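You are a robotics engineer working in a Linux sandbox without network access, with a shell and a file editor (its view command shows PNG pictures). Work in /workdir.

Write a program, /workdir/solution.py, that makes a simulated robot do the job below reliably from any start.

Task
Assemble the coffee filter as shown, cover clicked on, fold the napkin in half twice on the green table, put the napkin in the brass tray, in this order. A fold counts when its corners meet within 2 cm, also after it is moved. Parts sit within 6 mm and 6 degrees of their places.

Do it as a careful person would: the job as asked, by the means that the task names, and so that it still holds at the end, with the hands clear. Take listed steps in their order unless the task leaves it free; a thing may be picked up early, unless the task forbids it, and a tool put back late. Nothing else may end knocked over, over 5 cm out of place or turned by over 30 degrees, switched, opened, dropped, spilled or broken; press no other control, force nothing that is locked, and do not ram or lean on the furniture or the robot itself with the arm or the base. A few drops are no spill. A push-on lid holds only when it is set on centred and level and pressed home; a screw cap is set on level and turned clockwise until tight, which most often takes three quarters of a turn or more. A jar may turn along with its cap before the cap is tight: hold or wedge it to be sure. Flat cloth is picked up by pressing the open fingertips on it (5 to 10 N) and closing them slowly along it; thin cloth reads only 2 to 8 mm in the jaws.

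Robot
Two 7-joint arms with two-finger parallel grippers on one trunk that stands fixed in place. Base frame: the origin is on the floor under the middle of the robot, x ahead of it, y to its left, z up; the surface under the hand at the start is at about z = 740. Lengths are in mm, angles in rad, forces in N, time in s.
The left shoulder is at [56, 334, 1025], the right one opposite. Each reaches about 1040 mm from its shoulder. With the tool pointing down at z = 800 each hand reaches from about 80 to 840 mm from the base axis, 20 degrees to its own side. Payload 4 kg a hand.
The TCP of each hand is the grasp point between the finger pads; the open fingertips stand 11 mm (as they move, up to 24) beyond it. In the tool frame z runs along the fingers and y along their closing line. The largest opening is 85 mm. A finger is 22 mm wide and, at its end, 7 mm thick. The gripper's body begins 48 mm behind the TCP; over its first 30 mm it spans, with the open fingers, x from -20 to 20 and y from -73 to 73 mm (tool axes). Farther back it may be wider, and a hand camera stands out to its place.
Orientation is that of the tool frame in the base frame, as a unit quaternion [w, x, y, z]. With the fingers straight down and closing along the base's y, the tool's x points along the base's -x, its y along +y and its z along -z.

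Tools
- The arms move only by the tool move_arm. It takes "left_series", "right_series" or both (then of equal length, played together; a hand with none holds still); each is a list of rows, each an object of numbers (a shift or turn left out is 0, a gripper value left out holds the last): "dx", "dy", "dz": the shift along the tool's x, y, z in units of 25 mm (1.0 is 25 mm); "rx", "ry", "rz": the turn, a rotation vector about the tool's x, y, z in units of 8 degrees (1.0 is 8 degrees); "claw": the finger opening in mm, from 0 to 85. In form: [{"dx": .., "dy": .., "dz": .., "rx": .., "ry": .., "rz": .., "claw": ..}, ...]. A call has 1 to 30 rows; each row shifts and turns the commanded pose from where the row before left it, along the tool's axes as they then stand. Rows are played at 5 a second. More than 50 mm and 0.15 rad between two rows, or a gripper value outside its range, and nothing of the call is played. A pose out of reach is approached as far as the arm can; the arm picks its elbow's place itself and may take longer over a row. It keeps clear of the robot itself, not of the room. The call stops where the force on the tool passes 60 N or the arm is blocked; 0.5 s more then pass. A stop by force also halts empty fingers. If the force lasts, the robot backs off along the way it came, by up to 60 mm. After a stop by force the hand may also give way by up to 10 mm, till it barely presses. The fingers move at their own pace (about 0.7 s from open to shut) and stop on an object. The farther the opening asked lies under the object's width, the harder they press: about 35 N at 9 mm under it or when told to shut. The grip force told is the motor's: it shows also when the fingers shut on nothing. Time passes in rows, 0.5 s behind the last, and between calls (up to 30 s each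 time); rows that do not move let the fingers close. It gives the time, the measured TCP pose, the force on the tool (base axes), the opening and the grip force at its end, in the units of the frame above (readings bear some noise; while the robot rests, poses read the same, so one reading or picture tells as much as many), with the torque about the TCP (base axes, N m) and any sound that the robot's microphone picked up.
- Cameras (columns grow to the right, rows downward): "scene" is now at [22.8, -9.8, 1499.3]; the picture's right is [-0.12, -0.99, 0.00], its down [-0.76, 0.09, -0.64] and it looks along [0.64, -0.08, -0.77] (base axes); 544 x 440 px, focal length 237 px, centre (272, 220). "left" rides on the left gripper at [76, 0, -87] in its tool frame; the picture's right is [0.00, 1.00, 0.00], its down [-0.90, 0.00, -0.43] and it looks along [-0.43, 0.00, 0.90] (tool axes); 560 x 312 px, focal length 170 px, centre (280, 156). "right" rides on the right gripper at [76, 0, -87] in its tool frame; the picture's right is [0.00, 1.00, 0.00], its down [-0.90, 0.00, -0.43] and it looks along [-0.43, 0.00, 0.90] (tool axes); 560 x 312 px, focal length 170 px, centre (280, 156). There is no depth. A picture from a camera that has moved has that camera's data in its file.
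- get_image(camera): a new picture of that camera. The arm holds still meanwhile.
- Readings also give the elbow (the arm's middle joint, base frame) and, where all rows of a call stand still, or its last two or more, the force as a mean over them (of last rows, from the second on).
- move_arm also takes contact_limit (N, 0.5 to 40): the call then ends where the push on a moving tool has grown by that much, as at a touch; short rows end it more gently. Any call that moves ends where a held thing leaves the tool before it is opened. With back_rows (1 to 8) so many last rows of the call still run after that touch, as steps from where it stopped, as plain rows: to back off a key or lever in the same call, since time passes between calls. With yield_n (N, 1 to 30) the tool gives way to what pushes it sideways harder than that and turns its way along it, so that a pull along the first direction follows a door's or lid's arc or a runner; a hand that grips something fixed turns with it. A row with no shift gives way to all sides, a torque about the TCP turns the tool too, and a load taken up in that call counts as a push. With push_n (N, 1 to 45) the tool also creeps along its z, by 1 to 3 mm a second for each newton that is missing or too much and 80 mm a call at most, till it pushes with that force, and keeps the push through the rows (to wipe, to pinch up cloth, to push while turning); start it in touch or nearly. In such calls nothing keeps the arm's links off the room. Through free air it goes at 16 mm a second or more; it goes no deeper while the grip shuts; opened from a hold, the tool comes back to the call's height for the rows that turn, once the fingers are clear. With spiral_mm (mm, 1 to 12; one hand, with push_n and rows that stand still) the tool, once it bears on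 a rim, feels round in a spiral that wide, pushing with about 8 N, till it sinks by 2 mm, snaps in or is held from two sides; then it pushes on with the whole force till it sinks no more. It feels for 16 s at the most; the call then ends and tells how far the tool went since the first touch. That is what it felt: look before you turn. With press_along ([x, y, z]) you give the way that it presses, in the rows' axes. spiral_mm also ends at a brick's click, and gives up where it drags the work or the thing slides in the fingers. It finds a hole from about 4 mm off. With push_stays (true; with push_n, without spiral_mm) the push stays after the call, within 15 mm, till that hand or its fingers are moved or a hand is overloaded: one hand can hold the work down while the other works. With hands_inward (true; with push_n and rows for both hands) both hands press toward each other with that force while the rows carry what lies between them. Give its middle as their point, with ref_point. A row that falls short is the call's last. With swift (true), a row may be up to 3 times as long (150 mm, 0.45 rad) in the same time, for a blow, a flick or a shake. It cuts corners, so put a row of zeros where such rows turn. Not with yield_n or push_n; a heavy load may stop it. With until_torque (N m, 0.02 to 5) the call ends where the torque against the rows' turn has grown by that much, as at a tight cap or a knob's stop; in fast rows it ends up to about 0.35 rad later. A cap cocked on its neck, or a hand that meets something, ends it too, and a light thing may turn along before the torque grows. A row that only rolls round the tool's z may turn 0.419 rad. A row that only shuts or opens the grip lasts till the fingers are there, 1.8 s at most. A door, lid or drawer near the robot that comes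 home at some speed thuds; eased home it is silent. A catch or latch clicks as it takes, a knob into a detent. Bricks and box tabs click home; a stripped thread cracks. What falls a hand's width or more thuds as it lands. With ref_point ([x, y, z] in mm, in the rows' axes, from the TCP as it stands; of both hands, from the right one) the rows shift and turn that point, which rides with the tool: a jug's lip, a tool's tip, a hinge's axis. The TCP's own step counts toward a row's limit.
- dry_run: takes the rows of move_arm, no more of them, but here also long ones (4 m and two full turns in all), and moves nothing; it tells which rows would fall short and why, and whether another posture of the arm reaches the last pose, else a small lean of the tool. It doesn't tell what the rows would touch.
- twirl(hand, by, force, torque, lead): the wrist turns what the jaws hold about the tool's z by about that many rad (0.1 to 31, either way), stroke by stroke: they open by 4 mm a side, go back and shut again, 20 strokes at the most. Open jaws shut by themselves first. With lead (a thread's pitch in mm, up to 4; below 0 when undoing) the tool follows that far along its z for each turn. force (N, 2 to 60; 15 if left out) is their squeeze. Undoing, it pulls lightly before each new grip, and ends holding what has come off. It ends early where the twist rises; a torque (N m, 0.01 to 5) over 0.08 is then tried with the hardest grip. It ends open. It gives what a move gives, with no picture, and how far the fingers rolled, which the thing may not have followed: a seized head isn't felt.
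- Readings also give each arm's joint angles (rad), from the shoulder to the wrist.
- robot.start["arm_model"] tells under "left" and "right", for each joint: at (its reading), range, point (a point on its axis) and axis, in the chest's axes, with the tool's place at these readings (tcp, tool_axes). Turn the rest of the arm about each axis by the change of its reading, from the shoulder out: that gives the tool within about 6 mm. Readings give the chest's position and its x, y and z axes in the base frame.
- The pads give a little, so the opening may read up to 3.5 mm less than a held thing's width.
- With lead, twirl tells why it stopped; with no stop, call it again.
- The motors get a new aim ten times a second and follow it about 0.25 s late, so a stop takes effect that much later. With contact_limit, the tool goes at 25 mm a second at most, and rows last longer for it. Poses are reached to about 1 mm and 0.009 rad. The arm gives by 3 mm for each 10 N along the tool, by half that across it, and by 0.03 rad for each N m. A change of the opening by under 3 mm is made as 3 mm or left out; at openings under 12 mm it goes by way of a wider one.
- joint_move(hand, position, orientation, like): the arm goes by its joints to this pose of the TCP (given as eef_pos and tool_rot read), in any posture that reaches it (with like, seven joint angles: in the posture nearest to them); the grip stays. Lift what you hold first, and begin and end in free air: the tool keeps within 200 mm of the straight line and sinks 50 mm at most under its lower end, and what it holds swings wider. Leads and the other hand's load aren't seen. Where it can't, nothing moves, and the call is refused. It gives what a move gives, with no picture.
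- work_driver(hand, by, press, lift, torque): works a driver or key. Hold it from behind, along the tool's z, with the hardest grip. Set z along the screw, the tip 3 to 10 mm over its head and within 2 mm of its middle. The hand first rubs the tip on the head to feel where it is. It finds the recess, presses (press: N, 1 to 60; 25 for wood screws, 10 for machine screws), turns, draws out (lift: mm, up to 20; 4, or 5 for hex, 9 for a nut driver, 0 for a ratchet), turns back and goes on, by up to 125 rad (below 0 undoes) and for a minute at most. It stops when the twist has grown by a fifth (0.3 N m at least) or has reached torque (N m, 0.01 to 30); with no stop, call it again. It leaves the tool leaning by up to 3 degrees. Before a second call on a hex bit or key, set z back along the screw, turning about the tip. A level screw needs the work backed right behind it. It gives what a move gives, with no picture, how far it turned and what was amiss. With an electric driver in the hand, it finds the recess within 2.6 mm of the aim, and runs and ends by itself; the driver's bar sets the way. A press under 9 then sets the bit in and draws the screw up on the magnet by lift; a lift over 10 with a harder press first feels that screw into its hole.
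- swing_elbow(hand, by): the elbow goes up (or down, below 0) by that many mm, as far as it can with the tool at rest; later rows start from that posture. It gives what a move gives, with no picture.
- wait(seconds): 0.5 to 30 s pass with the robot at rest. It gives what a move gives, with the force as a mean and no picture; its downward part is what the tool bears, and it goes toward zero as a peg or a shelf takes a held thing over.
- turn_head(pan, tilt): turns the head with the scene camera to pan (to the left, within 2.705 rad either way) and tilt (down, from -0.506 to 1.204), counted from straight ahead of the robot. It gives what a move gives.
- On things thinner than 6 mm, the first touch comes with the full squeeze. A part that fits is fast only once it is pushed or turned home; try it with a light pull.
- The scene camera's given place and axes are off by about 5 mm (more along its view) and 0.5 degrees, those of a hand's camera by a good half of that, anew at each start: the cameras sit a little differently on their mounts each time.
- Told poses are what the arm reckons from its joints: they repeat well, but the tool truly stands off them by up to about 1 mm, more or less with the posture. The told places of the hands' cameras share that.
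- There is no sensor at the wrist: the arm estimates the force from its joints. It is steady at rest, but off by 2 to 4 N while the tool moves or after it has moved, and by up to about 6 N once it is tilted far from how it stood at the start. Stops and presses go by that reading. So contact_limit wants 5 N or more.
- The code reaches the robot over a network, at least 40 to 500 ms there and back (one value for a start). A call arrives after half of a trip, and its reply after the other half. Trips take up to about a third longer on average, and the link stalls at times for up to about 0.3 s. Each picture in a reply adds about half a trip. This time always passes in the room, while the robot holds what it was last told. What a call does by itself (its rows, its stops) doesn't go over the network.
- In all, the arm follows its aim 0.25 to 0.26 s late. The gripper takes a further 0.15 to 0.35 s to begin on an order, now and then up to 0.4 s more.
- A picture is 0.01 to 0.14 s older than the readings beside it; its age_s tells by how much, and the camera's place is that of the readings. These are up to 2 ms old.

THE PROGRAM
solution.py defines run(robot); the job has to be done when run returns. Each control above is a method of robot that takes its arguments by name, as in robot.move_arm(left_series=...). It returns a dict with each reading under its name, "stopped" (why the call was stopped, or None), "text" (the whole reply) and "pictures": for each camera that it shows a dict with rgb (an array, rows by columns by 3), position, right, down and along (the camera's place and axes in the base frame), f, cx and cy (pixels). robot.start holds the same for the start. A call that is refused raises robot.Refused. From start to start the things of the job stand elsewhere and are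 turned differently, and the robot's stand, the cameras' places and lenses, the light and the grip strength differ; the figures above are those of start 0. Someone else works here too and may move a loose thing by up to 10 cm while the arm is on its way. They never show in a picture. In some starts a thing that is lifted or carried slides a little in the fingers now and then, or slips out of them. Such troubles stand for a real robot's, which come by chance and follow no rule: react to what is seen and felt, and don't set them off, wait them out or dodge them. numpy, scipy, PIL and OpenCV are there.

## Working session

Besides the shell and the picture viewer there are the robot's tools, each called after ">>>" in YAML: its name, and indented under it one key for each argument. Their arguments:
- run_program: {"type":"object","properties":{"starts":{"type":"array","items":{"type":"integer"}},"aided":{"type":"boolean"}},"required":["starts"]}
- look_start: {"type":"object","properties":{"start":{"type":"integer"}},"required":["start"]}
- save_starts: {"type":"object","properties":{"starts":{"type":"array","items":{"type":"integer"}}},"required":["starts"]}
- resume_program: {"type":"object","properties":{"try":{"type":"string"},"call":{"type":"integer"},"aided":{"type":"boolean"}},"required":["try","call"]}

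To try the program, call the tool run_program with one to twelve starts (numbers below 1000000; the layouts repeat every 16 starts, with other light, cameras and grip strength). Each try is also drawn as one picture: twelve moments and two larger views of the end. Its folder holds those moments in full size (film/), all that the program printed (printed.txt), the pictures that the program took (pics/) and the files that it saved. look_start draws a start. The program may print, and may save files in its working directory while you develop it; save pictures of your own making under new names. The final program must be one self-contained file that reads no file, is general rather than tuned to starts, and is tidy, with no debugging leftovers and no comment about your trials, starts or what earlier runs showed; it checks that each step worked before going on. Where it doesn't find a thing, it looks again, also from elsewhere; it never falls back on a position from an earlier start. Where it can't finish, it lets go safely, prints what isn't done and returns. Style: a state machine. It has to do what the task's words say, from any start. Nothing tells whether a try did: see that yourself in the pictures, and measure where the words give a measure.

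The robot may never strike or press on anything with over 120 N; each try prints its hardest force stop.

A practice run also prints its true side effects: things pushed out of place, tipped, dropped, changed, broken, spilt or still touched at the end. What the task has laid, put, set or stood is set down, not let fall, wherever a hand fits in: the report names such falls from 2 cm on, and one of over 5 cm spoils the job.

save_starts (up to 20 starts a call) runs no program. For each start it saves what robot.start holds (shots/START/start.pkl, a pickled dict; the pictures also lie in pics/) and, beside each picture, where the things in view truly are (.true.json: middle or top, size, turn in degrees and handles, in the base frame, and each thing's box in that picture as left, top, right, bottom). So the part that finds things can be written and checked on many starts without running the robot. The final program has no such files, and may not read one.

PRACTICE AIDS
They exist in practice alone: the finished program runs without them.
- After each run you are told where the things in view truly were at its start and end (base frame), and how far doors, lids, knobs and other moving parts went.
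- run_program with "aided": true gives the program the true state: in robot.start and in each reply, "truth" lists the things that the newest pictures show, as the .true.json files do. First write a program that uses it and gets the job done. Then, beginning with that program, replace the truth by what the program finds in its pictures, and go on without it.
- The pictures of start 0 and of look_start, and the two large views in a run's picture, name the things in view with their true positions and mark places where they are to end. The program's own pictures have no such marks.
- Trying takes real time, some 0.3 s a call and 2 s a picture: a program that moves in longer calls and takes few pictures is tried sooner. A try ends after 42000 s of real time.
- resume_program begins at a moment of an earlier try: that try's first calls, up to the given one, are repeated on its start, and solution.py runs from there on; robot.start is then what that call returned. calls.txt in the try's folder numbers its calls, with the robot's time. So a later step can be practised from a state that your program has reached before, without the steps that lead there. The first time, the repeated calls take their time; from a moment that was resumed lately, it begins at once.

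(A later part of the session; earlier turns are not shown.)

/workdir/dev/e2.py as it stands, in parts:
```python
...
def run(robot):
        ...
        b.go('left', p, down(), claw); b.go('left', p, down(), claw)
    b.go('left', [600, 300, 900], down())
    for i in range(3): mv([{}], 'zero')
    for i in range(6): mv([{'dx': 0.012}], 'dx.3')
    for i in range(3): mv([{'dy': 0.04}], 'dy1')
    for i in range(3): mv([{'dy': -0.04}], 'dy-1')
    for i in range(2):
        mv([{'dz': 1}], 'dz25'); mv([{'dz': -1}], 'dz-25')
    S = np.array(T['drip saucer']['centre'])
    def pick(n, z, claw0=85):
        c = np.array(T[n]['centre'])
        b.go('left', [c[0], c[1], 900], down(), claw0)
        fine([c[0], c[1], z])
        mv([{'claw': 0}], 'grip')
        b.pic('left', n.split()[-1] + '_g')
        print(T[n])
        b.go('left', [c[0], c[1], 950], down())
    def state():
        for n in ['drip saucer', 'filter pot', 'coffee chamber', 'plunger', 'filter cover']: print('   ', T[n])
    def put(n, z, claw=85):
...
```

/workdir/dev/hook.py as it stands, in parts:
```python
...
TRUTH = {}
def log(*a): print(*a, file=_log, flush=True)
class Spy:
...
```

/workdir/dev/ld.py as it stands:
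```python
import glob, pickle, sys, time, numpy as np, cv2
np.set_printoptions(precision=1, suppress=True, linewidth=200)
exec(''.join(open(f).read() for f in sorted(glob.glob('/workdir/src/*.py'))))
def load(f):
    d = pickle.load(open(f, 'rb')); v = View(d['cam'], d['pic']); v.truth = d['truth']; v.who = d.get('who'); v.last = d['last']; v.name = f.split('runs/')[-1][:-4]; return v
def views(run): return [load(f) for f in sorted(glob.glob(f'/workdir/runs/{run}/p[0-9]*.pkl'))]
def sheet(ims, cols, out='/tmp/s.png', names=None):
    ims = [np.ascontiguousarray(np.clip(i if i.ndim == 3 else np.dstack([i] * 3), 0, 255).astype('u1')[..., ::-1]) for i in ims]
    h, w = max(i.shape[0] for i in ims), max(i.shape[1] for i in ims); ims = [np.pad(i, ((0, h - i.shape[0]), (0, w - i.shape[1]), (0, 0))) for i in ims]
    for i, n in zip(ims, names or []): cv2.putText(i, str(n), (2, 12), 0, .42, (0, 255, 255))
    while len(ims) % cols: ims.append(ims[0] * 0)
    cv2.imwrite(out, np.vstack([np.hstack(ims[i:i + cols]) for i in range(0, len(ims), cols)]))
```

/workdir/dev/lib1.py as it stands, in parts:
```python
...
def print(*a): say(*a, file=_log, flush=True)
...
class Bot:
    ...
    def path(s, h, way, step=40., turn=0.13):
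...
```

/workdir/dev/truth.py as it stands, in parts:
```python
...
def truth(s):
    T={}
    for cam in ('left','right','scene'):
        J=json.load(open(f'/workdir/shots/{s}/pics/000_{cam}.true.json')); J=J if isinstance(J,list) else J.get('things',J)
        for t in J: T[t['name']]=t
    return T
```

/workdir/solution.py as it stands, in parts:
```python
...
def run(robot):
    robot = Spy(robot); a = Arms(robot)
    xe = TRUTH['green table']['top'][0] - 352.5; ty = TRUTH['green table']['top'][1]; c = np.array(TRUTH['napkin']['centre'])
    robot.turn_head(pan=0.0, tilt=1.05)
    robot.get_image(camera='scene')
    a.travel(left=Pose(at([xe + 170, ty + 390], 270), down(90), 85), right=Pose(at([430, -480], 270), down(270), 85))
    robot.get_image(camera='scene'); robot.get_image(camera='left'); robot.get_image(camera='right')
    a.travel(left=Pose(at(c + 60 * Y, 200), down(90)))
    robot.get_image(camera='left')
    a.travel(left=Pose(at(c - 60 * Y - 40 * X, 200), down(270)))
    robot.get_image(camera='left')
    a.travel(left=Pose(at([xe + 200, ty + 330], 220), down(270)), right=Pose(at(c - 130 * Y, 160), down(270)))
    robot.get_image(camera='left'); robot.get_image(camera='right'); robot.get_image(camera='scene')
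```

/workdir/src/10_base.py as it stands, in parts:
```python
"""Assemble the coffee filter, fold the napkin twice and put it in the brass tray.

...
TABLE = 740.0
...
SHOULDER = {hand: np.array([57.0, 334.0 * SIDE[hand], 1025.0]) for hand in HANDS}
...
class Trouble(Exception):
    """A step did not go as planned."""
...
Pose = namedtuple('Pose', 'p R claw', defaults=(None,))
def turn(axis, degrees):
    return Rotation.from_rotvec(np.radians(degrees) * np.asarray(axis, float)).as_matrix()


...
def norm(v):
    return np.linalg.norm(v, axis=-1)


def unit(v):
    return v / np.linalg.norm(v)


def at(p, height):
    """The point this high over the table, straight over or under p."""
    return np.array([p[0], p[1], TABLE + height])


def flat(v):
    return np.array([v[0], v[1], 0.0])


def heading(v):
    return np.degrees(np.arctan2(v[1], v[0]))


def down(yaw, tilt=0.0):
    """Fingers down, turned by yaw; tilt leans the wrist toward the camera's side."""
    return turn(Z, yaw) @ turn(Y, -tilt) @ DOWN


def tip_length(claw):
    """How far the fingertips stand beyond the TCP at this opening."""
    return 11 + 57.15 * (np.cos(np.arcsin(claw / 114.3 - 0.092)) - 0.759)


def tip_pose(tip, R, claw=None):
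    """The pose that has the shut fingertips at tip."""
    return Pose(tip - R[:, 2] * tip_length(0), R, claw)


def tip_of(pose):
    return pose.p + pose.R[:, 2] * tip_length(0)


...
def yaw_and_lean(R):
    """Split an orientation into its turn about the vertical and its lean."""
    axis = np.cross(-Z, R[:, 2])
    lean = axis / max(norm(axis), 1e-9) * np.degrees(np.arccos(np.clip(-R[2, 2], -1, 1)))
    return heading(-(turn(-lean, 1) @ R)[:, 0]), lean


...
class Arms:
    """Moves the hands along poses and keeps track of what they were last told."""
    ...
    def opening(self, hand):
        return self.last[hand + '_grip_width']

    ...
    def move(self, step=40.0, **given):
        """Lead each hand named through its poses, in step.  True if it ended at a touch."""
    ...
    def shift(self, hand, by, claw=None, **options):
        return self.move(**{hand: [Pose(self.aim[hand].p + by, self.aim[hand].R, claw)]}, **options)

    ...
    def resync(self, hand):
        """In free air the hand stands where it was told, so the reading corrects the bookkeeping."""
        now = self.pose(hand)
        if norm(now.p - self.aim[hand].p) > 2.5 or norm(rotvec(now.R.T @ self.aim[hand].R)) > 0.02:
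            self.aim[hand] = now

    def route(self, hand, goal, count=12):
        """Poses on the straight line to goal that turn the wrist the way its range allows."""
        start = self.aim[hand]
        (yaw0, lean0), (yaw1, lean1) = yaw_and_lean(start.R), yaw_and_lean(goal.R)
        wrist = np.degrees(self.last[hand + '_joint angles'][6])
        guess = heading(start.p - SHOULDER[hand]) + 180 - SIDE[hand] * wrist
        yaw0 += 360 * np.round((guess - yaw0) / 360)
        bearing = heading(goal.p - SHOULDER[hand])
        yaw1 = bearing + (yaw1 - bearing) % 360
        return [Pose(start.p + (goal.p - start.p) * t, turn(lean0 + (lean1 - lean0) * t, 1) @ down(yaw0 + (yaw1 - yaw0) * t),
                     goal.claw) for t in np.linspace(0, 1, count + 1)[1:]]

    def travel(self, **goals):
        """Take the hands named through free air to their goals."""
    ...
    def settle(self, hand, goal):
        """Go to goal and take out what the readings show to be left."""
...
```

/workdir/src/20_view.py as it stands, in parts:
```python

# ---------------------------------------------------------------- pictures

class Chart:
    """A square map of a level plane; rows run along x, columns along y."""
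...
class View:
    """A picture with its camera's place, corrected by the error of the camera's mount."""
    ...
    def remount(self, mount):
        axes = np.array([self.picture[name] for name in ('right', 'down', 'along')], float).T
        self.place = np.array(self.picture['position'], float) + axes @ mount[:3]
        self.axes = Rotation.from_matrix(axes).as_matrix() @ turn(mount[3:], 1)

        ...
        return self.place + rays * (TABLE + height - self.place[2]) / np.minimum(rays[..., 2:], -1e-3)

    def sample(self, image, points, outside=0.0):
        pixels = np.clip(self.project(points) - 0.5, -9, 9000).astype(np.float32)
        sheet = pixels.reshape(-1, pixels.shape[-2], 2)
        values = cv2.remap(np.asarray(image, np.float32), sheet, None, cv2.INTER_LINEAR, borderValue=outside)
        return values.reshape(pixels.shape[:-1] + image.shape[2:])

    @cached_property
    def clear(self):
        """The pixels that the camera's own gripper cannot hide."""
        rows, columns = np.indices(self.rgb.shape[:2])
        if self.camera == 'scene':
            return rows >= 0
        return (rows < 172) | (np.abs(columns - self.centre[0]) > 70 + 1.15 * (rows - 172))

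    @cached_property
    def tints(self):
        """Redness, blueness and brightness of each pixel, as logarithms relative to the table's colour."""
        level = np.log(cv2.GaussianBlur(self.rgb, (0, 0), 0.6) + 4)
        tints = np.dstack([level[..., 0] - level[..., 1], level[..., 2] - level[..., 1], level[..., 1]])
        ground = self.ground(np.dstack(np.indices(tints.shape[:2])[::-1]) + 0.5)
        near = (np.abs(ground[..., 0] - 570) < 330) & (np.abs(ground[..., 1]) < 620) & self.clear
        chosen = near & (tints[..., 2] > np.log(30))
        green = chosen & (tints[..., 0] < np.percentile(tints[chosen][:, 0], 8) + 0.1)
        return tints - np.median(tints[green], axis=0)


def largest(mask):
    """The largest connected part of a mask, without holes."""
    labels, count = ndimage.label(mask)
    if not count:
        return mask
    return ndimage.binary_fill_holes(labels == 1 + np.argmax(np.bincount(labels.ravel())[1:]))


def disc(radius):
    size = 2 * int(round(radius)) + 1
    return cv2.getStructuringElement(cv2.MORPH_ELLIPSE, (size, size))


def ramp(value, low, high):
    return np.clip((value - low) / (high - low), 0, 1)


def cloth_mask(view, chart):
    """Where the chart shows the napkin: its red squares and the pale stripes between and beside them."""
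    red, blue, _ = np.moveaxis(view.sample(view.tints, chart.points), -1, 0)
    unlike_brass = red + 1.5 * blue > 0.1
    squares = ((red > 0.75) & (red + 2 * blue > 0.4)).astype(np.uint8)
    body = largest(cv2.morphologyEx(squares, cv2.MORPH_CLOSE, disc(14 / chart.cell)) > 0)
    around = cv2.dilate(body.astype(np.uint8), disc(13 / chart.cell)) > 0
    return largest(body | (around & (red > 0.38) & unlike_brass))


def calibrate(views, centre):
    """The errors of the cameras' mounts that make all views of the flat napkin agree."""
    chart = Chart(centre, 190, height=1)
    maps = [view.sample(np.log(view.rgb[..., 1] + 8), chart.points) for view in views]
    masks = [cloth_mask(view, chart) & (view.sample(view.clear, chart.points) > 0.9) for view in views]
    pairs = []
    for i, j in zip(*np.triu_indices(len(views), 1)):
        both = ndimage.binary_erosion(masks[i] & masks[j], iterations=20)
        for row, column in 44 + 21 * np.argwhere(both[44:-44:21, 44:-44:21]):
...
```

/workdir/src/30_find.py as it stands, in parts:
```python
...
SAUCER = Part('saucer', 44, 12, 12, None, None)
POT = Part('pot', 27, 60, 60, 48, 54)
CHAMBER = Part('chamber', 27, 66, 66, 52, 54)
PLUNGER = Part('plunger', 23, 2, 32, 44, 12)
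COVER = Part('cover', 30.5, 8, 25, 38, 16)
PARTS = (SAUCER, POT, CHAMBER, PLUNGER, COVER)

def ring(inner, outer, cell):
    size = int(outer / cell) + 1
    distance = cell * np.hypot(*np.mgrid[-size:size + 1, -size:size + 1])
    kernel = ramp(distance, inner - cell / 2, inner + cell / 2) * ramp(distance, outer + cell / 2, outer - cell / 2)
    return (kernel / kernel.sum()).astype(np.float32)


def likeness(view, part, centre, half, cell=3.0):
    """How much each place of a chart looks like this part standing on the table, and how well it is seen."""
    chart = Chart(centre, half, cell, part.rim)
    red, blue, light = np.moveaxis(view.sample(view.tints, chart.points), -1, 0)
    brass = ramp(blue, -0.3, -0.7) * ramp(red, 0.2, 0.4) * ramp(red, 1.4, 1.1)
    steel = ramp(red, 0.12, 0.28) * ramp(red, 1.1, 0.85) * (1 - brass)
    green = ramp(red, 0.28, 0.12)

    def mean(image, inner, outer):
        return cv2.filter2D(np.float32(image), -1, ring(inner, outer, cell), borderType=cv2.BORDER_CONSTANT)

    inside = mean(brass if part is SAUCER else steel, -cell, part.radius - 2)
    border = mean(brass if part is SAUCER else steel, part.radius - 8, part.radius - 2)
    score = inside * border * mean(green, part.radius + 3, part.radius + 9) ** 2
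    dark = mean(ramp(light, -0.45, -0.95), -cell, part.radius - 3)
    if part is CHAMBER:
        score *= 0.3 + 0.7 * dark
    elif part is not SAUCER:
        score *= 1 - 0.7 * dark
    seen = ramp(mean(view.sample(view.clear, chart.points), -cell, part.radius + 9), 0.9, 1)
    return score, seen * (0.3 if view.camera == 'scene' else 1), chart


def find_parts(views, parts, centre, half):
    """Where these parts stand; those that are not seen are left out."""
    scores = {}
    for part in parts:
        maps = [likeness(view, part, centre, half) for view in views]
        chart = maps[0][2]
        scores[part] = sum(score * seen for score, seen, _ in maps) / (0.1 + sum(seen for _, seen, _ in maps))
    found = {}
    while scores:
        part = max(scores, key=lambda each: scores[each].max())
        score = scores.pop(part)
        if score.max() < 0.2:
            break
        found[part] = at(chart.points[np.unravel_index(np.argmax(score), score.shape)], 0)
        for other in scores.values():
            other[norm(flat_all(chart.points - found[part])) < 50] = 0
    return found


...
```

View /tmp/s.png

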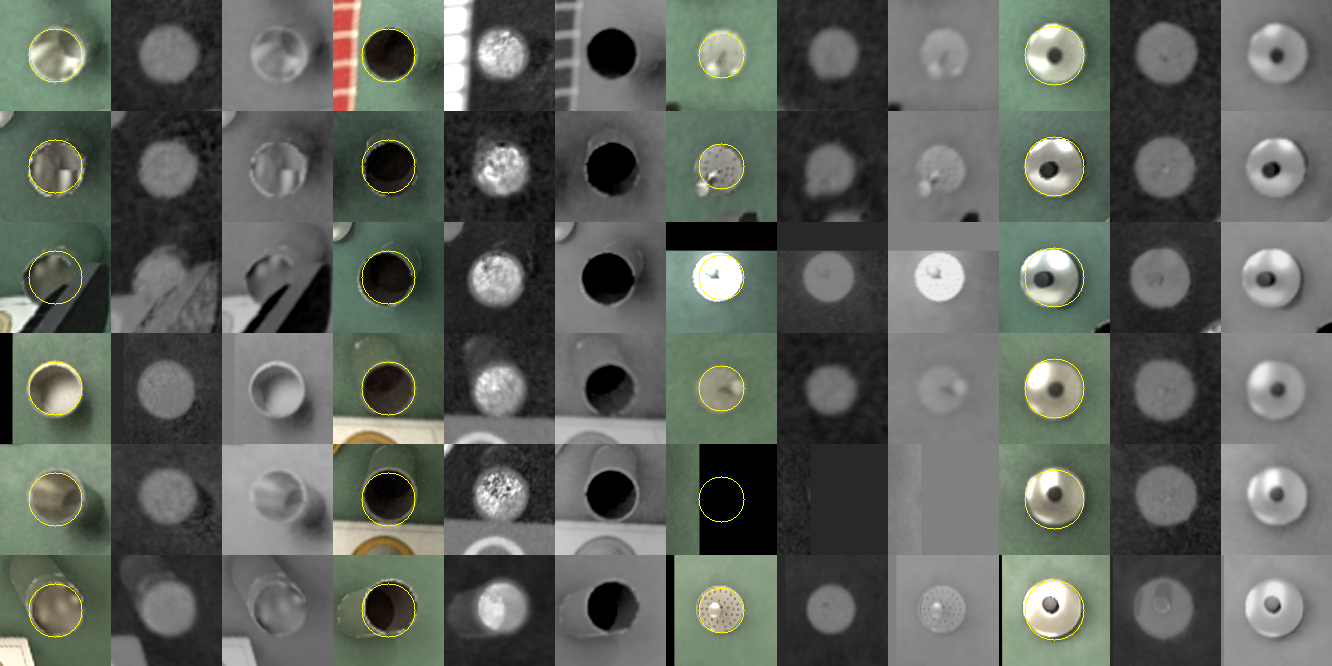

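```bash
cd /workdir && python - <<'E'
s=open('src/30_find.py').read()
i=s.index("    brass = ramp(blue"); j=s.index("    seen = ramp(")
s=s[:i]+'''    brass = ramp(blue, -0.3, -0.6) * ramp(red, 0.2, 0.35) * ramp(red, 1.0, 0.8)
    other = ramp(red, 0.06, 0.14)
    own = brass if part is SAUCER else other * ramp(red, 0.8, 0.6) * (1 - brass)

    def mean(image, inner, outer):
        return cv2.filter2D(np.float32(image), -1, ring(inner, outer, cell), borderType=cv2.BORDER_CONSTANT)

    score = mean(own, -cell, part.radius - 2) * mean(own, part.radius - 7, part.radius - 1)
    score *= mean(1 - other, part.radius + 2, part.radius + 7) ** 2
    if part is not SAUCER:
        dark = mean(ramp(light, -0.45, -0.9), -cell, part.radius - 3)
        higher = view.sample(view.tints[..., 2], chart.points + (COVER.height - 3 - part.rim) * Z * (part is COVER))
        knob = ramp(mean(higher, 12, 20) - mean(higher, -cell, 5), 0.25, 0.7)
        score *= {CHAMBER: 0.2 + 0.8 * dark, COVER: 0.3 + 0.7 * knob}.get(part, 1 - 0.8 * dark)
'''+s[j:]
open('src/30_find.py','w').write(s)
E
cat > /tmp/t.py <<'E'
exec(open('/workdir/dev/ld.py').read())
sys.path.insert(0,'/workdir/dev'); from truth import truth
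NAME=dict(saucer='drip saucer',pot='filter pot',chamber='coffee chamber',plunger='plunger',cover='filter cover')
def table(v,T):
    out=[]
    for p in PARTS:
        c=np.array(T[NAME[p.name]]['centre']); row=[]
        for q in PARTS:
            s,seen,ch=likeness(v,q,c,90); k=norm(ch.points[...,:2]-c[:2])<(15 if q is p else 45); row.append((s*(seen>0))[k].max())
        o=max((r,q.name[:2]) for r,q in zip(row,PARTS) if q is not p)
        out.append('%2d/%2d%s'%(100*row[PARTS.index(p)],100*o[0],o[1]))
    return ' '.join(out)
for s in range(16):
    st=pickle.load(open(f'/workdir/shots/{s}/start.pkl','rb')); T=truth(s)
    print(s,'L',table(View('left',st['pictures']['left']),T),'| S',table(View('scene',st['pictures']['scene']),T))
v=load('/workdir/runs/056_start2/p009.pkl'); c=np.array(v.truth['napkin']['centre']); t=v.sample(v.tints,Chart(c+50*Y,100).points).reshape(-1,3)
print(np.round(np.percentile(t[:,0],[1,5,20,35,50,80,99]),2).tolist(), np.round(np.median(t[t[:,0]>1],0),2).tolist(), np.round(np.median(t[t[:,0]<.6],0),2).tolist())
for f in ('056_start2/p007','056_start5/p006','056_start2/p005','056_start5/p004'):
    v=load(f'/workdir/runs/{f}.pkl'); t=v.sample(v.tints,Chart(np.array(v.truth['brass tray']['centre']),80).points).reshape(-1,3); print((100*np.percentile(t,[2,50,98],axis=0).T).astype(int).tolist())
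E
python /tmp/t.py
```

```text
0 L 18/ 3po  0/ 0sa 89/19co  0/ 3po 88/76po | S 10/17po  8/27pl 42/18po 57/36po 68/54po
1 L 28/ 0pl 77/17pl 74/36co 34/ 4co 92/88po | S 12/ 1pl 61/22pl 56/25po 58/32po 88/80po
2 L 18/ 2po  0/ 0sa 93/23co 89/22po 91/91po | S 11/ 1pl 45/14pl 66/18po 75/38po 90/80po
3 L 16/ 0pl 78/18co  0/ 0sa 82/22po  0/ 0sa | S 14/ 1pl 42/22pl 64/15po 79/36po 78/52po
4 L  0/ 0po  0/ 0sa 86/23co 90/20po 83/70po | S 10/ 7po 39/24pl 73/22po 87/28po 85/68po
5 L  0/ 0po 76/17pl  0/ 0sa 84/22po 94/83po | S 11/ 2pl 55/24pl  1/15pl 70/32po 88/78po
6 L 14/ 0pl  0/ 4pl 79/38co 85/22po 92/85po | S 13/ 1pl 45/23pl 54/22po 86/32po 92/60po
7 L 32/ 2po 86/21co 79/19po 90/21po  0/11pl | S 19/ 1pl 52/22pl 39/18po 67/42po 85/81po
8 L 36/ 0pl 79/19co 80/27co 21/13po 93/82po | S 13/ 2po 49/26pl 30/28co 53/10co 84/27po
9 L 16/ 7po  0/ 3pl 88/20co 73/22po 91/90po | S 13/ 7po 49/23pl 63/21co 76/27po 90/38po
10 L  0/ 0pl 88/20ch 83/19po 87/19po  0/ 0sa | S 10/ 7po 44/23pl 53/18po 63/47po 78/19pl
11 L 24/ 1po  0/ 7pl 89/27co 44/29po 92/72po | S 21/ 1pl 61/22pl 56/17po 84/33po 83/83po
12 L 25/ 0po 83/19ch 38/13co 89/19po  0/27pl | S 12/ 9po 43/25pl 41/19po 78/28po 81/82po
13 L 25/ 1po  0/ 0sa  0/ 6pl  0/ 0sa 89/79po | S 23/ 0pl 20/19pl 71/23po 71/21po 85/84po
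14 L 53/ 0pl  0/ 0sa  0/ 0sa 77/20po 86/28po | S 21/ 0pl 42/16pl 57/21po 82/28po 85/62po
15 L  0/ 1po 89/22co  0/11co 85/19po 88/76po | S  9/ 5po 47/20pl 37/16po 62/39po 83/32po
[0.29, 0.39, 0.5, 0.64, 0.98, 1.28, 1.32] [1.2699999809265137, 0.07999999821186066, -0.6100000143051147] [0.47999998927116394, 0.05999999865889549, 0.3400000035762787]
[[0, 33, 41], [-72, -65, 0], [0, 59, 88]]
[[41, 43, 45], [-79, -74, -69], [4, 12, 21]]
[[42, 43, 44], [-76, -74, -73], [29, 34, 40]]
[[43, 44, 46], [-81, -77, -70], [1, 11, 24]]
```

```bash
cd /workdir && python - <<'E'
s=open('src/20_view.py').read()
i=s.index("    unlike_brass = red"); j=s.index("def calibrate")
s=s[:i]+'''    squares = ((red > 0.7) & (blue > -0.3)).astype(np.uint8)
    body = largest(cv2.morphologyEx(squares, cv2.MORPH_CLOSE, disc(14 / chart.cell)) > 0)
    around = cv2.dilate(body.astype(np.uint8), disc(12 / chart.cell)) > 0
    return largest(body | (around & (red > 0.28) & (blue > -0.3)))


'''+s[j:]
s=s.replace("+ 0.1)\n        return tints","+ 0.07)\n        return tints")
s=s.replace('''    @cached_property
    def tints(self):
        """Redness, blueness and brightness of each pixel, as logarithms relative to the table's colour."""
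        level = np.log(cv2.GaussianBlur(self.rgb, (0, 0), 0.6) + 4)
''','''    @cached_property
    def levels(self):
        return np.log(cv2.GaussianBlur(self.rgb, (0, 0), 0.6) + 4)

    @cached_property
    def tints(self):
        """Redness, blueness and brightness of each pixel, as logarithms relative to the table's colour."""
        level = self.levels
''')
open('src/20_view.py','w').write(s)
s=open('src/30_find.py').read()
s=s.replace("PARTS = (SAUCER, POT, CHAMBER, PLUNGER, COVER)","PARTS = (SAUCER, CHAMBER, COVER, PLUNGER, POT)  # the easiest to tell from the others first")
s=s.replace("mean(1 - other, part.radius + 2, part.radius + 7) ** 2","mean(1 - (brass if part is SAUCER else other), part.radius + 2, part.radius + 7) ** 2")
s=s[:s.index("def find_parts")]+'''def find_parts(views, parts, centre, half, taken=()):
    """Where these parts stand, away from the places taken; those that are not seen are left out."""
    found = {}
    for part in sorted(parts, key=PARTS.index):
        maps = [likeness(view, part, centre, half) for view in views]
        points = maps[0][2].points
        score = sum(score * seen for score, seen, _ in maps) / (0.15 + sum(seen for _, seen, _ in maps))
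        for place in [*taken, *found.values()]:
            score[norm(points[..., :2] - place[:2]) < 50] = 0
        if score.max() > 0.38:
            found[part] = at(points[np.unravel_index(np.argmax(score), score.shape)], 0)
    return found


def rim_strength(view, centres, radius, axes=np.eye(3), arc=360):
    """How clearly an edge or a thin bright line runs along circles with these centres."""
    angles = np.radians(np.linspace(-arc / 2, arc / 2, 72, endpoint=False))
    spokes = np.outer(np.cos(angles), axes[:, 0]) + np.outer(np.sin(angles), axes[:, 1])
    pixel = norm(centres.reshape(-1, 3)[0] - view.place) / view.focal
    inner, on, outer = (view.sample(view.levels, centres[..., None, :] + (radius + k * pixel) * spokes)
                        for k in (-1.3, 0, 1.3))
    tint = np.abs((outer - inner)[..., 0] - (outer - inner)[..., 1])
    ridge = np.maximum(2 * on - inner - outer, 0)[..., 1]
    return np.tanh(2 * (np.abs(outer - inner)[..., 1] + 3 * tint + ridge)).mean(-1)


def fit_rim(view, centre, radius, span=6.0):
    """The centre of the level circle that the picture shows near this one, and how clear it is."""
    for cell in (span / 10, span / 40):
        centres = Chart(centre, 10 * cell, cell, centre[2] - TABLE).points
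        strength = rim_strength(view, centres, radius)
        centre = centres[np.unravel_index(np.argmax(strength), strength.shape)]
    return centre, strength.max()


def edge_points(view, starts, way, length, inside):
    """Walking from each start along way: where the picture turns from one colour to the next, if it does."""
    steps = np.arange(0, length, 0.5)
    points = starts[:, None] + steps[:, None] * way
    found = []
    for line, tints, seen in zip(points, view.sample(view.tints, points), view.sample(view.clear, points)):
        ends = np.flatnonzero(~inside(tints))
        if len(ends) and 6 < ends[0] < len(steps) - 10 and seen[:ends[0] + 10].min() > 0.9:
            around = slice(max(ends[0] - 8, 0), ends[0] + 9)
            change = norm(np.gradient(tints[around] * [2, 1, 1], axis=0)) ** 2
            found.append(change @ line[around] / change.sum())
    return np.array(found).reshape(-1, 3)


def table_edge(view, x, ys):
    """The x of the table's near edge, looked for around x at these y."""
    starts = np.array([[x + 30, y, TABLE] for y in ys])
    points = edge_points(view, starts, -X, 65, lambda tints: tints[:, 0] < 0.1)
    return np.median(points[:, 0]) if len(points) >= 5 else None


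def table_outline(view):
    """The x of the table's near edge and the y of its middle, roughly."""
    chart = Chart([750, 0], 800, 4)
    green = (np.abs(view.sample(view.tints, chart.points, 1)[..., 0]) < 0.08).astype(np.uint8)
    top = largest(cv2.morphologyEx(green, cv2.MORPH_OPEN, disc(4)) > 0)
    columns = np.flatnonzero(top.sum(0) > 15)
    if len(columns) < 100:
        return None
    near = np.percentile(np.argmax(top[:, columns], axis=0), 30)
    return chart.place([near, (columns[0] + columns[-1]) / 2])[:2] + [8, 0]


def rectangle(mask, chart):
    """Middle, heading (within 45 degrees of x) and the two sides of the smallest rectangle around a mask."""
    if mask.sum() < 10:
        return None
    (x, y), sides, angle = cv2.minAreaRect(chart.points[mask][:, :2].astype(np.float32))
    quarters = int(np.round(angle / 90))
    return at([x, y], 0), angle - 90 * quarters, np.array(sides[::-1] if quarters % 2 else sides)


def find_tray(view, edge):
    """The tray's middle and heading."""
    chart = Chart([edge + 300, -300], 480, 3, 14)
    red, blue, light = np.moveaxis(view.sample(view.tints, chart.points), -1, 0)
    brass = ((blue < -0.35) & (red > 0.15) & (chart.points[..., 0] > edge)).astype(np.uint8)
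    body = largest(cv2.morphologyEx(brass, cv2.MORPH_CLOSE, disc(3)) > 0)
    box = rectangle(body, chart)
    return box[:2] if box and np.abs(box[2] - 240).max() < 25 else None
E
cat > src/40_room.py <<'E'


# ---------------------------------------------------------------- reach and room

def reach_margin(hand, poses):
    """By how much the poses keep off the arm's limits: stretched, folded up, or the wrist's end of turn."""
    margin = np.inf
    for pose in poses:
        stretch = norm(pose.p - 310 * pose.R[:, 2] - SHOULDER[hand])
        swing = (heading(pose.R[:, 0]) + 180 - heading(pose.p - 310 * pose.R[:, 2] - SHOULDER[hand])) % 360
        margin = min(margin, stretch - 250, 725 - stretch, 2 * (swing - 32), 2 * (328 - swing))
    return margin


def within_reach(hand, pose):
    """The pose, drawn toward the shoulder as far as it takes to be easily reached."""
    wrist = pose.p - 310 * pose.R[:, 2] - SHOULDER[hand]
    excess = norm(wrist[:2]) - np.sqrt(max(695 ** 2 - wrist[2] ** 2, 0))
    return pose._replace(p=pose.p - max(excess, 0) * unit(flat(wrist)))


def hand_balls(claw):
    """Balls (x, y, z, radius in the tool's frame) that cover the gripper, its camera and the wrist."""
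    half = [(0, claw / 2 + 4, tip_length(claw) - 9, 10), (0, claw / 2 + 9, -14, 13), (0, 0.3 * claw + 34, -40, 19),
            (0, 0.1 * claw + 42, -64, 23), (82, 28, -98, 23)]
    middle = [(0, 0, -80, 36), (0, 0, -125, 44), (0, 0, -185, 48), (0, 0, -250, 50), (82, 0, -98, 23), (50, 0, -125, 28)]
    return np.array(half + [(x, -y, z, r) for x, y, z, r in half] + middle)


class Room:
    """What stands on the table, as upright cylinders, and the leaflet at its back as a leaning wall."""

    def __init__(self, edge):
        self.edge = edge
        self.things = {}

    def put(self, name, centres, radius, height):
        self.things[name] = [(centre[0], centre[1], radius, height) for centre in np.atleast_2d(centres)]

    def put_tray(self, centre, angle):
        along = np.linspace(-116, 116, 13)
        rim = [centre + turn(Z, angle + 90 * k) @ [116, s, 0] for k in range(4) for s in along]
        self.put('tray', rim, 8, 22)

    def gap(self, points, radii, ignore=()):
        """The least distance of these balls from the things on the table."""
        x, y, radius, height = np.array([c for name, each in self.things.items() if name not in ignore for c in each]
                                        + [(0, 0, 45, 900)]).T
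        beside = np.hypot(points[:, :1] - x, points[:, 1:2] - y) - radius
        above = points[:, 2:] - TABLE - height
        apart = np.where((beside > 0) & (above > 0), np.hypot(beside, above), np.maximum(beside, above))
        return (apart.min(1) - radii).min()

    def clearance(self, poses, claw, ignore=(), load=()):
        balls = np.array([*hand_balls(claw), *load])
        points = np.concatenate([pose.p + balls[:, :3] @ pose.R.T for pose in poses])
        radii = np.tile(balls[:, 3], len(poses))
        rise = points[:, 2] - TABLE
        back = max([self.edge + 415] + [x + radius + 8 for each in self.things.values() for x, y, radius, _ in each
                                        if abs(y - poses[-1].p[1]) < 60])
        wall = np.maximum(0.93 * (back + 0.35 * rise - points[:, 0]), rise - 270) - radii
        return min(self.gap(points, radii, ignore), wall.min())
E
cat > src/50_job.py <<'E'


# ---------------------------------------------------------------- the job

STACK = (POT, CHAMBER, PLUNGER, COVER)
FOOT = {SAUCER: 0, POT: 3, CHAMBER: 60, PLUNGER: 92, COVER: 119}  # height of each part's foot in the finished filter
BASE = {POT: SAUCER, CHAMBER: POT, PLUNGER: CHAMBER, COVER: CHAMBER}  # the part on whose rim each one is centred
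PARK = Pose(at([430, -470], 270), down(270), 85)


def grip_pose(part, foot, R, claw=None):
    """The hand's pose when it holds the part with its foot at this point."""
    return Pose(foot + (part.grip - 18 + 11 * abs(R[2, 0])) * Z - 18 * R[:, 2], R, claw)


def look_pose(rim, R, claw=None):
    """The hand's pose for a close look at the circle with this centre."""
    return Pose(rim - R @ [45, 0, 78], R, claw)


def raised(pose, by):
    return pose._replace(p=pose.p + by * Z)


def approach_width(part):
    return part.width + 24


class Job:
    def __init__(self, robot):
        self.robot = robot
        self.arms = Arms(robot)
        self.mounts = {}
        self.room = None
        self.places = {}
        self.todo = list(STACK)

    # ------------------------------------------------------------ looking and moving

    def look(self, camera):
        picture = self.robot.get_image(camera=camera)['pictures'][camera]
        return View(camera, picture, self.mounts.get(camera, np.zeros(6)))

    def go(self, hand, goal, load=(), ignore=()):
        """Take a hand to goal, over the things in between at the lowest height that clears them."""
        arms = self.arms
        arms.resync(hand)
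        start = arms.aim[hand]
        claw = max(arms.opening(hand), goal.claw or 0)
        best = None
        for level in TABLE + np.arange(40, 300, 15):
            up, over = (raised(pose, max(level - pose.p[2], 0)) for pose in (start, goal))
            way = arms.route(hand, over, 16, up)
            room = self.room.clearance(way[:-1], claw, ignore, load)
            merit = min(room, 14) + 3 * min(reach_margin(hand, way, turning=False), 0)
            if best is None or merit > best[0] + 0.5:
                best = merit, up, over
        _, up, over = best
        if up.p[2] > start.p[2] + 1:
            arms.move(**{hand: [up]})
        arms.travel(**{hand: over})
        if over.p[2] > goal.p[2] + 1:
            arms.move(**{hand: [goal]})

    def note_places(self, found):
        self.places.update(found)
        for part, place in self.places.items():
            self.room.put(part, place, part.radius, part.height)
        for part in STACK:
            if part not in self.todo:
                self.room.put(part, self.places[SAUCER], part.radius, FOOT[part] + part.height)

    # ------------------------------------------------------------ survey

    def survey(self):
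        """Find the table, the tray and the napkin, calibrate the cameras on it, then find the filter's parts."""
        arms = self.arms
        self.robot.turn_head(pan=0.0, tilt=1.05)
        first = View('scene', self.robot.start['pictures']['scene'])
        edge, middle = table_outline(first)
        self.room = Room(edge)
        self.middle = middle
        chart = Chart([edge + 240, middle], 330, 3)
        centre = rectangle(cloth_mask(first, chart), chart)[0]
        arms.travel(left=within_reach('left', Pose(at([edge + 200, middle + 470], 235), down(270), 85)),
                    right=within_reach('right', Pose(at(centre - [40, 60, 0], 200), down(270), 85)))
        part_views, cloth_views = [self.look('left')], [self.look('right')]
        arms.travel(left=within_reach('left', Pose(at([edge + 200, middle + 290], 235), down(270))), right=PARK)
        part_views += [self.look('left'), self.look('scene')]
        centre = rectangle(cloth_mask(part_views[-1], chart), chart)[0]
        for yaw, side in ((270, 20), (90, 20)):
            arms.travel(left=within_reach('left', Pose(at(centre + [-50, side, 0], 190), down(yaw))))
            cloth_views.append(self.look('left'))
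        self.mounts, count, misfit = calibrate(cloth_views + part_views[-1:], centre)
        log('calib', count, misfit, {k: np.round(v, 1).tolist() for k, v in self.mounts.items()})
        for view in part_views:
            view.remount(self.mounts[view.camera])
        edges = [table_edge(view, edge, centre[1] + np.arange(-150, 150, 10)) for view in cloth_views]
        log('edge', edge, edges, TRUTH['green table']['top'][0] - 352.5 if TRUTH else '')
        self.room.edge = np.median([x for x in edges if x is not None])
        self.tray = find_tray(part_views[-1], self.room.edge)
        log('tray', self.tray, TRUTH.get('brass tray'))
        self.note_places(find_parts(part_views, PARTS, [edge + 240, middle + 360], 280))
        for part in PARTS: cmp('survey', part, self.places.get(part))
        return self.fetch_part

    # ------------------------------------------------------------ the filter

    def best_yaw(self, poses_for, claw, tilt, ignore, from_yaw):
        """The yaw at which the left hand does these poses most safely, and its merit."""
        options = []
        for yaw in range(0, 360, 10):
            poses = poses_for(down(yaw, tilt))
            bearing = heading(poses[0].p - SHOULDER['left'])
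            swing = abs((yaw - bearing) % 360 - (from_yaw - bearing) % 360)
            merit = min(self.room.clearance(poses, claw, ignore), 22) + 2 * min(reach_margin('left', poses), 12)
            options.append((merit - swing / 45, yaw))
        return max(options)

    def pick_poses(self, part, R):
        grip = grip_pose(part, self.places[part], R)
        return [look_pose(at(self.places[part], part.rim), R), raised(grip, 45), grip, raised(grip, 80)]

    def put_poses(self, part, R):
        base = BASE[part]
        top = FOOT[base] + base.height
        over = grip_pose(part, at(self.places[SAUCER], top + 16), R)
        aside = over._replace(p=over.p - 62 * unit(flat(R[:, 0])))
        return [aside, over, grip_pose(part, at(self.places[SAUCER], FOOT[part]), R), raised(over, 25)]

    def built(self):
        return [SAUCER] + [part for part in STACK if part not in self.todo]

    def plan_grip(self, part):
        """The tilt for this part and the yaw at which to pick it up."""
        now = yaw_and_lean(self.arms.aim['left'].R)[0]
        options = []
        for tilt in (0, 6, -6, 12, -12, 18, -18, 24, -24):
            pick, yaw = self.best_yaw(lambda R: self.pick_poses(part, R), approach_width(part), tilt, [part], now)
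            put, _ = self.best_yaw(lambda R: self.put_poses(part, R), approach_width(part), tilt, [part, *self.built()], yaw)
            options.append((pick + put - abs(tilt), tilt, yaw))
            if options[0][0] > 80:
                break
        log('plan', part.name, max(options))
        return max(options)[1:]

    def fetch_part(self):
        """Look at the next part from close by and pick it up."""
        arms, part = self.arms, self.todo[0]
        for _ in range(4):
            self.tilt, yaw = self.plan_grip(part)
            R, expected = down(yaw, self.tilt), self.places[part]
            self.go('left', look_pose(at(expected, part.rim), R, approach_width(part)))
            view = self.look('left')
            found = find_parts([view], self.todo, expected, 170, [self.places[SAUCER]])
            self.note_places(found)
            cmp('near', part, found.get(part))
            if part in found and norm(found[part] - expected) < 15:
                break
        else:
            raise Trouble(f'the {part.name} was not found')
        rim, strength = fit_rim(view, at(found[part], part.rim), part.radius)
        cmp('fit %.2f' % strength, part, rim)
        grip = grip_pose(part, at(rim, 0), R)
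        arms.move(left=[raised(grip, 45)])
        if arms.move(left=[grip], step=5, contact_limit=10):
            raise Trouble(f'the hand met something at the {part.name}')
        arms.claw('left', 0, rows=1)
        if abs(arms.opening('left') - part.width + 1) > 4:
            raise Trouble(f'the {part.name} is not in the fingers')
        self.look('left'); held(part, arms.pose('left'))
        hand = arms.pose('left')
        self.foot_in_hand = hand.R.T @ (at(rim, 0) - hand.p) * [1, 0, 1]
        arms.shift('left', 14 * Z)
        return self.stack_part

    def stack_part(self):
        """Carry the held part to the stack and lower it into its place."""
        arms, part = self.arms, self.todo[0]
        base = BASE[part]
        _, yaw = self.best_yaw(lambda R: self.put_poses(part, R), approach_width(part), self.tilt, [part, *self.built()],
                               yaw_and_lean(arms.aim['left'].R)[0])
        R = down(yaw, self.tilt)
        up = R.T @ Z
        load = [(*(self.foot_in_hand + up * 10 + turn(up, a) @ Y * (part.radius - 10)), 11) for a in range(0, 360, 45)]
        self.go('left', self.put_poses(part, R)[0], load, [part])
        view = self.look('left'); held(part, arms.pose('left'))
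        rim, strength = fit_rim(view, at(self.places[SAUCER], FOOT[base] + base.rim), base.radius)
        cmp('base %.2f' % strength, base, rim)
        self.note_places({SAUCER: at(rim, 0)})

        def holding(height):
            return Pose(at(rim, height) - R @ self.foot_in_hand, R)

        arms.move(left=[holding(FOOT[base] + base.height + 16)])
        arms.settle('left', holding(FOOT[base] + base.height + 6))
        self.look('left'); held(part, arms.pose('left'))
        arms.shift('left', (FOOT[part] - 8 - FOOT[base] - base.height - 6) * Z, step=2, contact_limit=7)
        hand = arms.pose('left')
        log('foot at', hand.p + hand.R @ self.foot_in_hand - at(rim, 0))
        arms.claw('left', approach_width(part) - (10 if part is PLUNGER else 0))
        arms.shift('left', (FOOT[base] + base.height + 45 if part is PLUNGER else FOOT[part] + part.height + 35) * Z - (hand.p[2] - TABLE) * Z)
        self.todo.pop(0); del self.places[part]
        self.note_places({})
        arms.move(left=[look_pose(at(rim, FOOT[part] + part.rim), R)]) if part is not PLUNGER else None
        view = self.look('left')
        top, strength = fit_rim(view, at(rim, FOOT[part] + part.rim), part.radius)
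        cmp('done %.2f' % strength, part, top)
        return self.fetch_part if self.todo else self.click_cover

    def click_cover(self):
        arms = self.arms
        R = arms.aim['left'].R
        knob = at(self.places[SAUCER], FOOT[COVER] + COVER.height)
        arms.move(left=[tip_pose(knob + 30 * Z, R, 0), tip_pose(knob + 8 * Z, R, 0)])
        arms.shift('left', -16 * Z, step=2, contact_limit=7)
        log('knob', tip_of(arms.pose('left')) - knob)
        arms.move(left=[arms.aim['left']] * 12, push_n=45, press_along=[float(v) for v in R.T @ -Z])
        log('knob', tip_of(arms.pose('left')) - knob)
        arms.shift('left', 80 * Z)
        arms.resync('left')
        self.look('left')
        for part in PARTS: log(TRUTH.get(NAME[part.name]))


def run(robot):
    job = Job(Spy(robot))
    state = job.survey
    while state:
        state = state()
E
python - <<'E'
s=open('/workdir/src/10_base.py').read()
s=s.replace("def route(self, hand, goal, count=12):","def route(self, hand, goal, count=12, start=None):").replace("        start = self.aim[hand]\n        (yaw0","        start = start or self.aim[hand]\n        (yaw0")
open('/workdir/src/10_base.py','w').write(s)
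s=open('/workdir/src/40_room.py').read()
s=s.replace("def reach_margin(hand, poses):","def reach_margin(hand, poses, turning=True):").replace("margin = min(margin, stretch - 250, 725 - stretch, 2 * (swing - 32), 2 * (328 - swing))","margin = min(margin, stretch - 250, 725 - stretch, 2 * (148 - abs(swing - 180)) if turning else np.inf)")
open('/workdir/src/40_room.py','w').write(s)
E
cat >> dev/hook.py <<'E'
NAME = dict(saucer='drip saucer', pot='filter pot', chamber='coffee chamber', plunger='plunger', cover='filter cover')
def cmp(tag, part, p):
    t = TRUTH.get(NAME[part.name])
    log('CMP', tag, part.name, None if p is None else np.round(p[:2] - t['centre'][:2], 1) if t else np.round(p, 1), t and t['foot_top_z'], t and t['tilt'])
def held(part, pose):
    t = TRUTH.get(NAME[part.name])
    if t: log('HELD', part.name, np.round(pose.R.T @ (np.array(t['centre']) - pose.p), 1), t['tilt'])
E
cat > dev/dev.sh <<'E'
#!/bin/bash
cd /workdir; cat src/*.py dev/hook.py > solution.py; [ -n "$1" ] && cat dev/$1.py >> solution.py; python -m py_compile solution.py
E
chmod +x dev/dev.sh; dev/dev.sh
cat > /tmp/t.py <<'E'
exec(open('/workdir/dev/ld.py').read())
sys.path.insert(0,'/workdir/dev'); from truth import truth
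for s in range(16):
    st=pickle.load(open(f'/workdir/shots/{s}/start.pkl','rb')); T=truth(s); v=View('scene',st['pictures']['scene'])
    e,m=table_outline(v); ch=Chart([e+240,m],330,3); r=rectangle(cloth_mask(v,ch),ch); tr=find_tray(v,e)
    print(s,round(e-T['green table']['top'][0]+352.5),round(m-T['green table']['top'][1]),(r[0]-T['napkin']['centre'])[:2],r[2],tr and ((tr[0]-T['tray top']['top'])[:2],round((tr[1]-T['tray top']['yaw']+45)%90-45)))
E
python /tmp/t.py
```

```text
  File "<stdin>", line 28
    s=s[:s.index("def find_parts")]+'''def find_parts(views, parts, centre, half, taken=()):
                                    ^
SyntaxError: unterminated triple-quoted string literal (detected at line 112)
Traceback (most recent call last):
  File "/tmp/t.py", line 5, in <module>
    e,m=table_outline(v); ch=Chart([e+240,m],330,3); r=rectangle(cloth_mask(v,ch),ch); tr=find_tray(v,e)
        ^^^^^^^^^^^^^
NameError: name 'table_outline' is not defined
```

```bash
cd /workdir && python - <<'E'
s=open('src/20_view.py').read()
i=s.index("    unlike_brass = red"); j=s.index("def calibrate")
s=s[:i]+'''    squares = ((red > 0.7) & (blue > -0.3)).astype(np.uint8)
    body = largest(cv2.morphologyEx(squares, cv2.MORPH_CLOSE, disc(14 / chart.cell)) > 0)
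    around = cv2.dilate(body.astype(np.uint8), disc(12 / chart.cell)) > 0
    return largest(body | (around & (red > 0.28) & (blue > -0.3)))


'''+s[j:]
s=s.replace("+ 0.1)\n        return tints","+ 0.07)\n        return tints")
s=s.replace('''    @cached_property
    def tints(self):
        """Redness, blueness and brightness of each pixel, as logarithms relative to the table's colour."""
        level = np.log(cv2.GaussianBlur(self.rgb, (0, 0), 0.6) + 4)
''','''    @cached_property
    def levels(self):
        return np.log(cv2.GaussianBlur(self.rgb, (0, 0), 0.6) + 4)

    @cached_property
    def tints(self):
        """Redness, blueness and brightness of each pixel, as logarithms relative to the table's colour."""
        level = self.levels
''')
open('src/20_view.py','w').write(s)
s=open('src/30_find.py').read()
s=s.replace("PARTS = (SAUCER, POT, CHAMBER, PLUNGER, COVER)","PARTS = (SAUCER, CHAMBER, COVER, PLUNGER, POT)  # the easiest to tell from the others first")
s=s.replace("mean(1 - other, part.radius + 2, part.radius + 7) ** 2","mean(1 - (brass if part is SAUCER else other), part.radius + 2, part.radius + 7) ** 2")
open('src/30_find.py','w').write(s[:s.index("def find_parts")])
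E
cat >> src/30_find.py <<'E'
def find_parts(views, parts, centre, half, taken=()):
    """Where these parts stand, away from the places taken; those that are not seen are left out."""
    found = {}
    for part in sorted(parts, key=PARTS.index):
        maps = [likeness(view, part, centre, half) for view in views]
        points = maps[0][2].points
        score = sum(score * seen for score, seen, _ in maps) / (0.15 + sum(seen for _, seen, _ in maps))
        for place in [*taken, *found.values()]:
            score[norm(points[..., :2] - place[:2]) < 50] = 0
        if score.max() > 0.38:
            found[part] = at(points[np.unravel_index(np.argmax(score), score.shape)], 0)
    return found


def rim_strength(view, centres, radius, axes=np.eye(3), arc=360):
    """How clearly an edge or a thin bright line runs along circles with these centres."""
    angles = np.radians(np.linspace(-arc / 2, arc / 2, 72, endpoint=False))
    spokes = np.outer(np.cos(angles), axes[:, 0]) + np.outer(np.sin(angles), axes[:, 1])
    pixel = norm(centres.reshape(-1, 3)[0] - view.place) / view.focal
    inner, on, outer = (view.sample(view.levels, centres[..., None, :] + (radius + k * pixel) * spokes)
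                        for k in (-1.3, 0, 1.3))
    tint = np.abs((outer - inner)[..., 0] - (outer - inner)[..., 1])
    ridge = np.maximum(2 * on - inner - outer, 0)[..., 1]
    return np.tanh(2 * (np.abs(outer - inner)[..., 1] + 3 * tint + ridge)).mean(-1)


def fit_rim(view, centre, radius, span=6.0):
    """The centre of the level circle that the picture shows near this one, and how clear it is."""
    for cell in (span / 10, span / 40):
        centres = Chart(centre, 10 * cell, cell, centre[2] - TABLE).points
        strength = rim_strength(view, centres, radius)
        centre = centres[np.unravel_index(np.argmax(strength), strength.shape)]
    return centre, strength.max()


def edge_points(view, starts, way, length, inside):
    """Walking from each start along way: where the picture turns from one colour to the next, if it does."""
    steps = np.arange(0, length, 0.5)
    points = starts[:, None] + steps[:, None] * way
    found = []
    for line, tints, seen in zip(points, view.sample(view.tints, points), view.sample(view.clear, points)):
        ends = np.flatnonzero(~inside(tints))
        if len(ends) and 6 < ends[0] < len(steps) - 10 and seen[:ends[0] + 10].min() > 0.9:
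            around = slice(max(ends[0] - 8, 0), ends[0] + 9)
            change = norm(np.gradient(tints[around] * [2, 1, 1], axis=0)) ** 2
            found.append(change @ line[around] / change.sum())
    return np.array(found).reshape(-1, 3)


def table_edge(view, x, ys):
    """The x of the table's near edge, looked for around x at these y."""
    starts = np.array([[x + 30, y, TABLE] for y in ys])
    points = edge_points(view, starts, -X, 65, lambda tints: tints[:, 0] < 0.1)
    return np.median(points[:, 0]) if len(points) >= 5 else None


def table_outline(view):
    """The x of the table's near edge and the y of its middle, roughly."""
    chart = Chart([750, 0], 800, 4)
    green = (np.abs(view.sample(view.tints, chart.points, 1)[..., 0]) < 0.08).astype(np.uint8)
    top = largest(cv2.morphologyEx(green, cv2.MORPH_OPEN, disc(4)) > 0)
    columns = np.flatnonzero(top.sum(0) > 15)
    if len(columns) < 100:
        return None
    near = np.percentile(np.argmax(top[:, columns], axis=0), 30)
    return chart.place([near, (columns[0] + columns[-1]) / 2])[:2] + [8, 0]


def rectangle(mask, chart):
    """Middle, heading (within 45 degrees of x) and the two sides of the smallest rectangle around a mask."""
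    if mask.sum() < 10:
        return None
    (x, y), sides, angle = cv2.minAreaRect(chart.points[mask][:, :2].astype(np.float32))
    quarters = int(np.round(angle / 90))
    return at([x, y], 0), angle - 90 * quarters, np.array(sides[::-1] if quarters % 2 else sides)


def find_tray(view, edge):
    """The tray's middle and heading."""
    chart = Chart([edge + 300, -300], 480, 3, 14)
    red, blue, light = np.moveaxis(view.sample(view.tints, chart.points), -1, 0)
    brass = ((blue < -0.35) & (red > 0.15) & (chart.points[..., 0] > edge)).astype(np.uint8)
    body = largest(cv2.morphologyEx(brass, cv2.MORPH_CLOSE, disc(3)) > 0)
    box = rectangle(body, chart)
    return box[:2] if box and np.abs(box[2] - 240).max() < 25 else None
E
dev/dev.sh; python /tmp/t.py
```

```text
Traceback (most recent call last):
  File "/tmp/t.py", line 6, in <module>
    print(s,round(e-T['green table']['top'][0]+352.5),round(m-T['green table']['top'][1]),(r[0]-T['napkin']['centre'])[:2],r[2],tr and ((tr[0]-T['tray top']['top'])[:2],round((tr[1]-T['tray top']['yaw']+45)%90-45)))
                                                                                                                                               ~^^^^^^^^^^^^
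KeyError: 'tray top'
```

```bash
cd /workdir && sed -i "s/T\['tray top'\]\['top'\]/T['brass tray']['centre'] if 'brass tray' in T else tr[0]*0 if 0 else T['brass tray']['centre']/; s/T\['tray top'\]\['yaw'\]/T['brass tray']['yaw']/" /tmp/t.py && cat > /tmp/t.py <<'E'
exec(open('/workdir/dev/ld.py').read())
sys.path.insert(0,'/workdir/dev'); from truth import truth
for s in range(16):
    st=pickle.load(open(f'/workdir/shots/{s}/start.pkl','rb')); T=truth(s); v=View('scene',st['pictures']['scene'])
    e,m=table_outline(v); ch=Chart([e+240,m],330,3); r=rectangle(cloth_mask(v,ch),ch); tr=find_tray(v,e); t=T.get('tray top') or T.get('brass tray')
    print(s,round(e-T['green table']['top'][0]+352.5),round(m-T['green table']['top'][1]),(r[0]-T['napkin']['centre'])[:2],r[2],tr and t and ((tr[0]-t.get('top',t.get('centre')))[:2],round((tr[1]-t['yaw']+45)%90-45)))
E
python /tmp/t.py
```

```text
0 2 6 [3.3 4.2] [363.  353.8] (array([4.6, 6.4]), 0)
1 11 -232 [  4.4 -31.1] [354.4 288.4] None
2 0 8 [-0.2  5.1] [359.  353.2] None
3 4 -2 [8.7 1.9] [356.3 352.7] None
4 -2 -4 [-2.  -2.7] [355.4 351.6] (array([-3.7, -1.1]), 0)
5 0 12 [2.8 8.2] [358.9 357.1] None
6 8 -12 [ 4.1 -9.2] [360.2 352.7] None
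7 10 326 [21.6 93.5] [349.1 185.7] (array([5.7, 0.5]), -1)
8 -12 302 [-18.5  73.1] [358.3 202. ] (array([-4.1, -2.5]), 1)
9 0 -2 [-7.3 -1.3] [352.  350.8] (array([-4.5,  1.5]), 1)
10 2 308 [ 9.9 90. ] [345.8 184. ] None
11 0 8 [-1.1  6.9] [355.7 349.5] (array([-0.4, 10.3]), 0)
12 4 -6 [-0.2 -5.9] [359.5 349.9] None
13 6 -10 [ 5.5 -9.4] [353.1 352.5] (array([ 2.7, -6.3]), 0)
14 6 -382 [ -24.5 -113.5] [291. 147.] None
15 -2 10 [-2.   5.5] [360. 357.] (array([-2.8,  4. ]), 0)
```

```bash
cd /workdir && python - <<'E'
s=open('src/50_job.py').read()
i=s.index("        first = View('scene'"); j=s.index("        self.mounts, count, misfit")
s=s[:i]+'''        arms.travel(left=Pose(at([440, 560], 270), down(270), 85), right=PARK)
        scene = self.look('scene')
        part_views = [scene, self.look('left')]
        edge, middle = table_outline(scene)
        self.room = Room(edge)
        self.middle = middle
        chart = Chart([edge + 240, middle], 330, 3)
        centre = rectangle(cloth_mask(scene, chart), chart)[0]
        arms.travel(left=within_reach('left', Pose(at([edge + 190, middle + 330], 235), down(270))),
                    right=within_reach('right', Pose(at(centre - [40, 60, 0], 200), down(270))))
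        part_views.append(self.look('left'))
        cloth_views = [self.look('right')]
        for yaw, goals in ((270, dict(right=PARK)), (90, {})):
            arms.travel(left=within_reach('left', Pose(at(centre + [-50, 20, 0], 190), down(yaw))), **goals)
            cloth_views.append(self.look('left'))
'''+s[j:]
s=s.replace("cloth_views + part_views[-1:]","cloth_views + [scene]").replace("find_tray(part_views[-1]","find_tray(scene")
open('src/50_job.py','w').write(s)
E
dev/dev.sh
```

```text
(no output)
```

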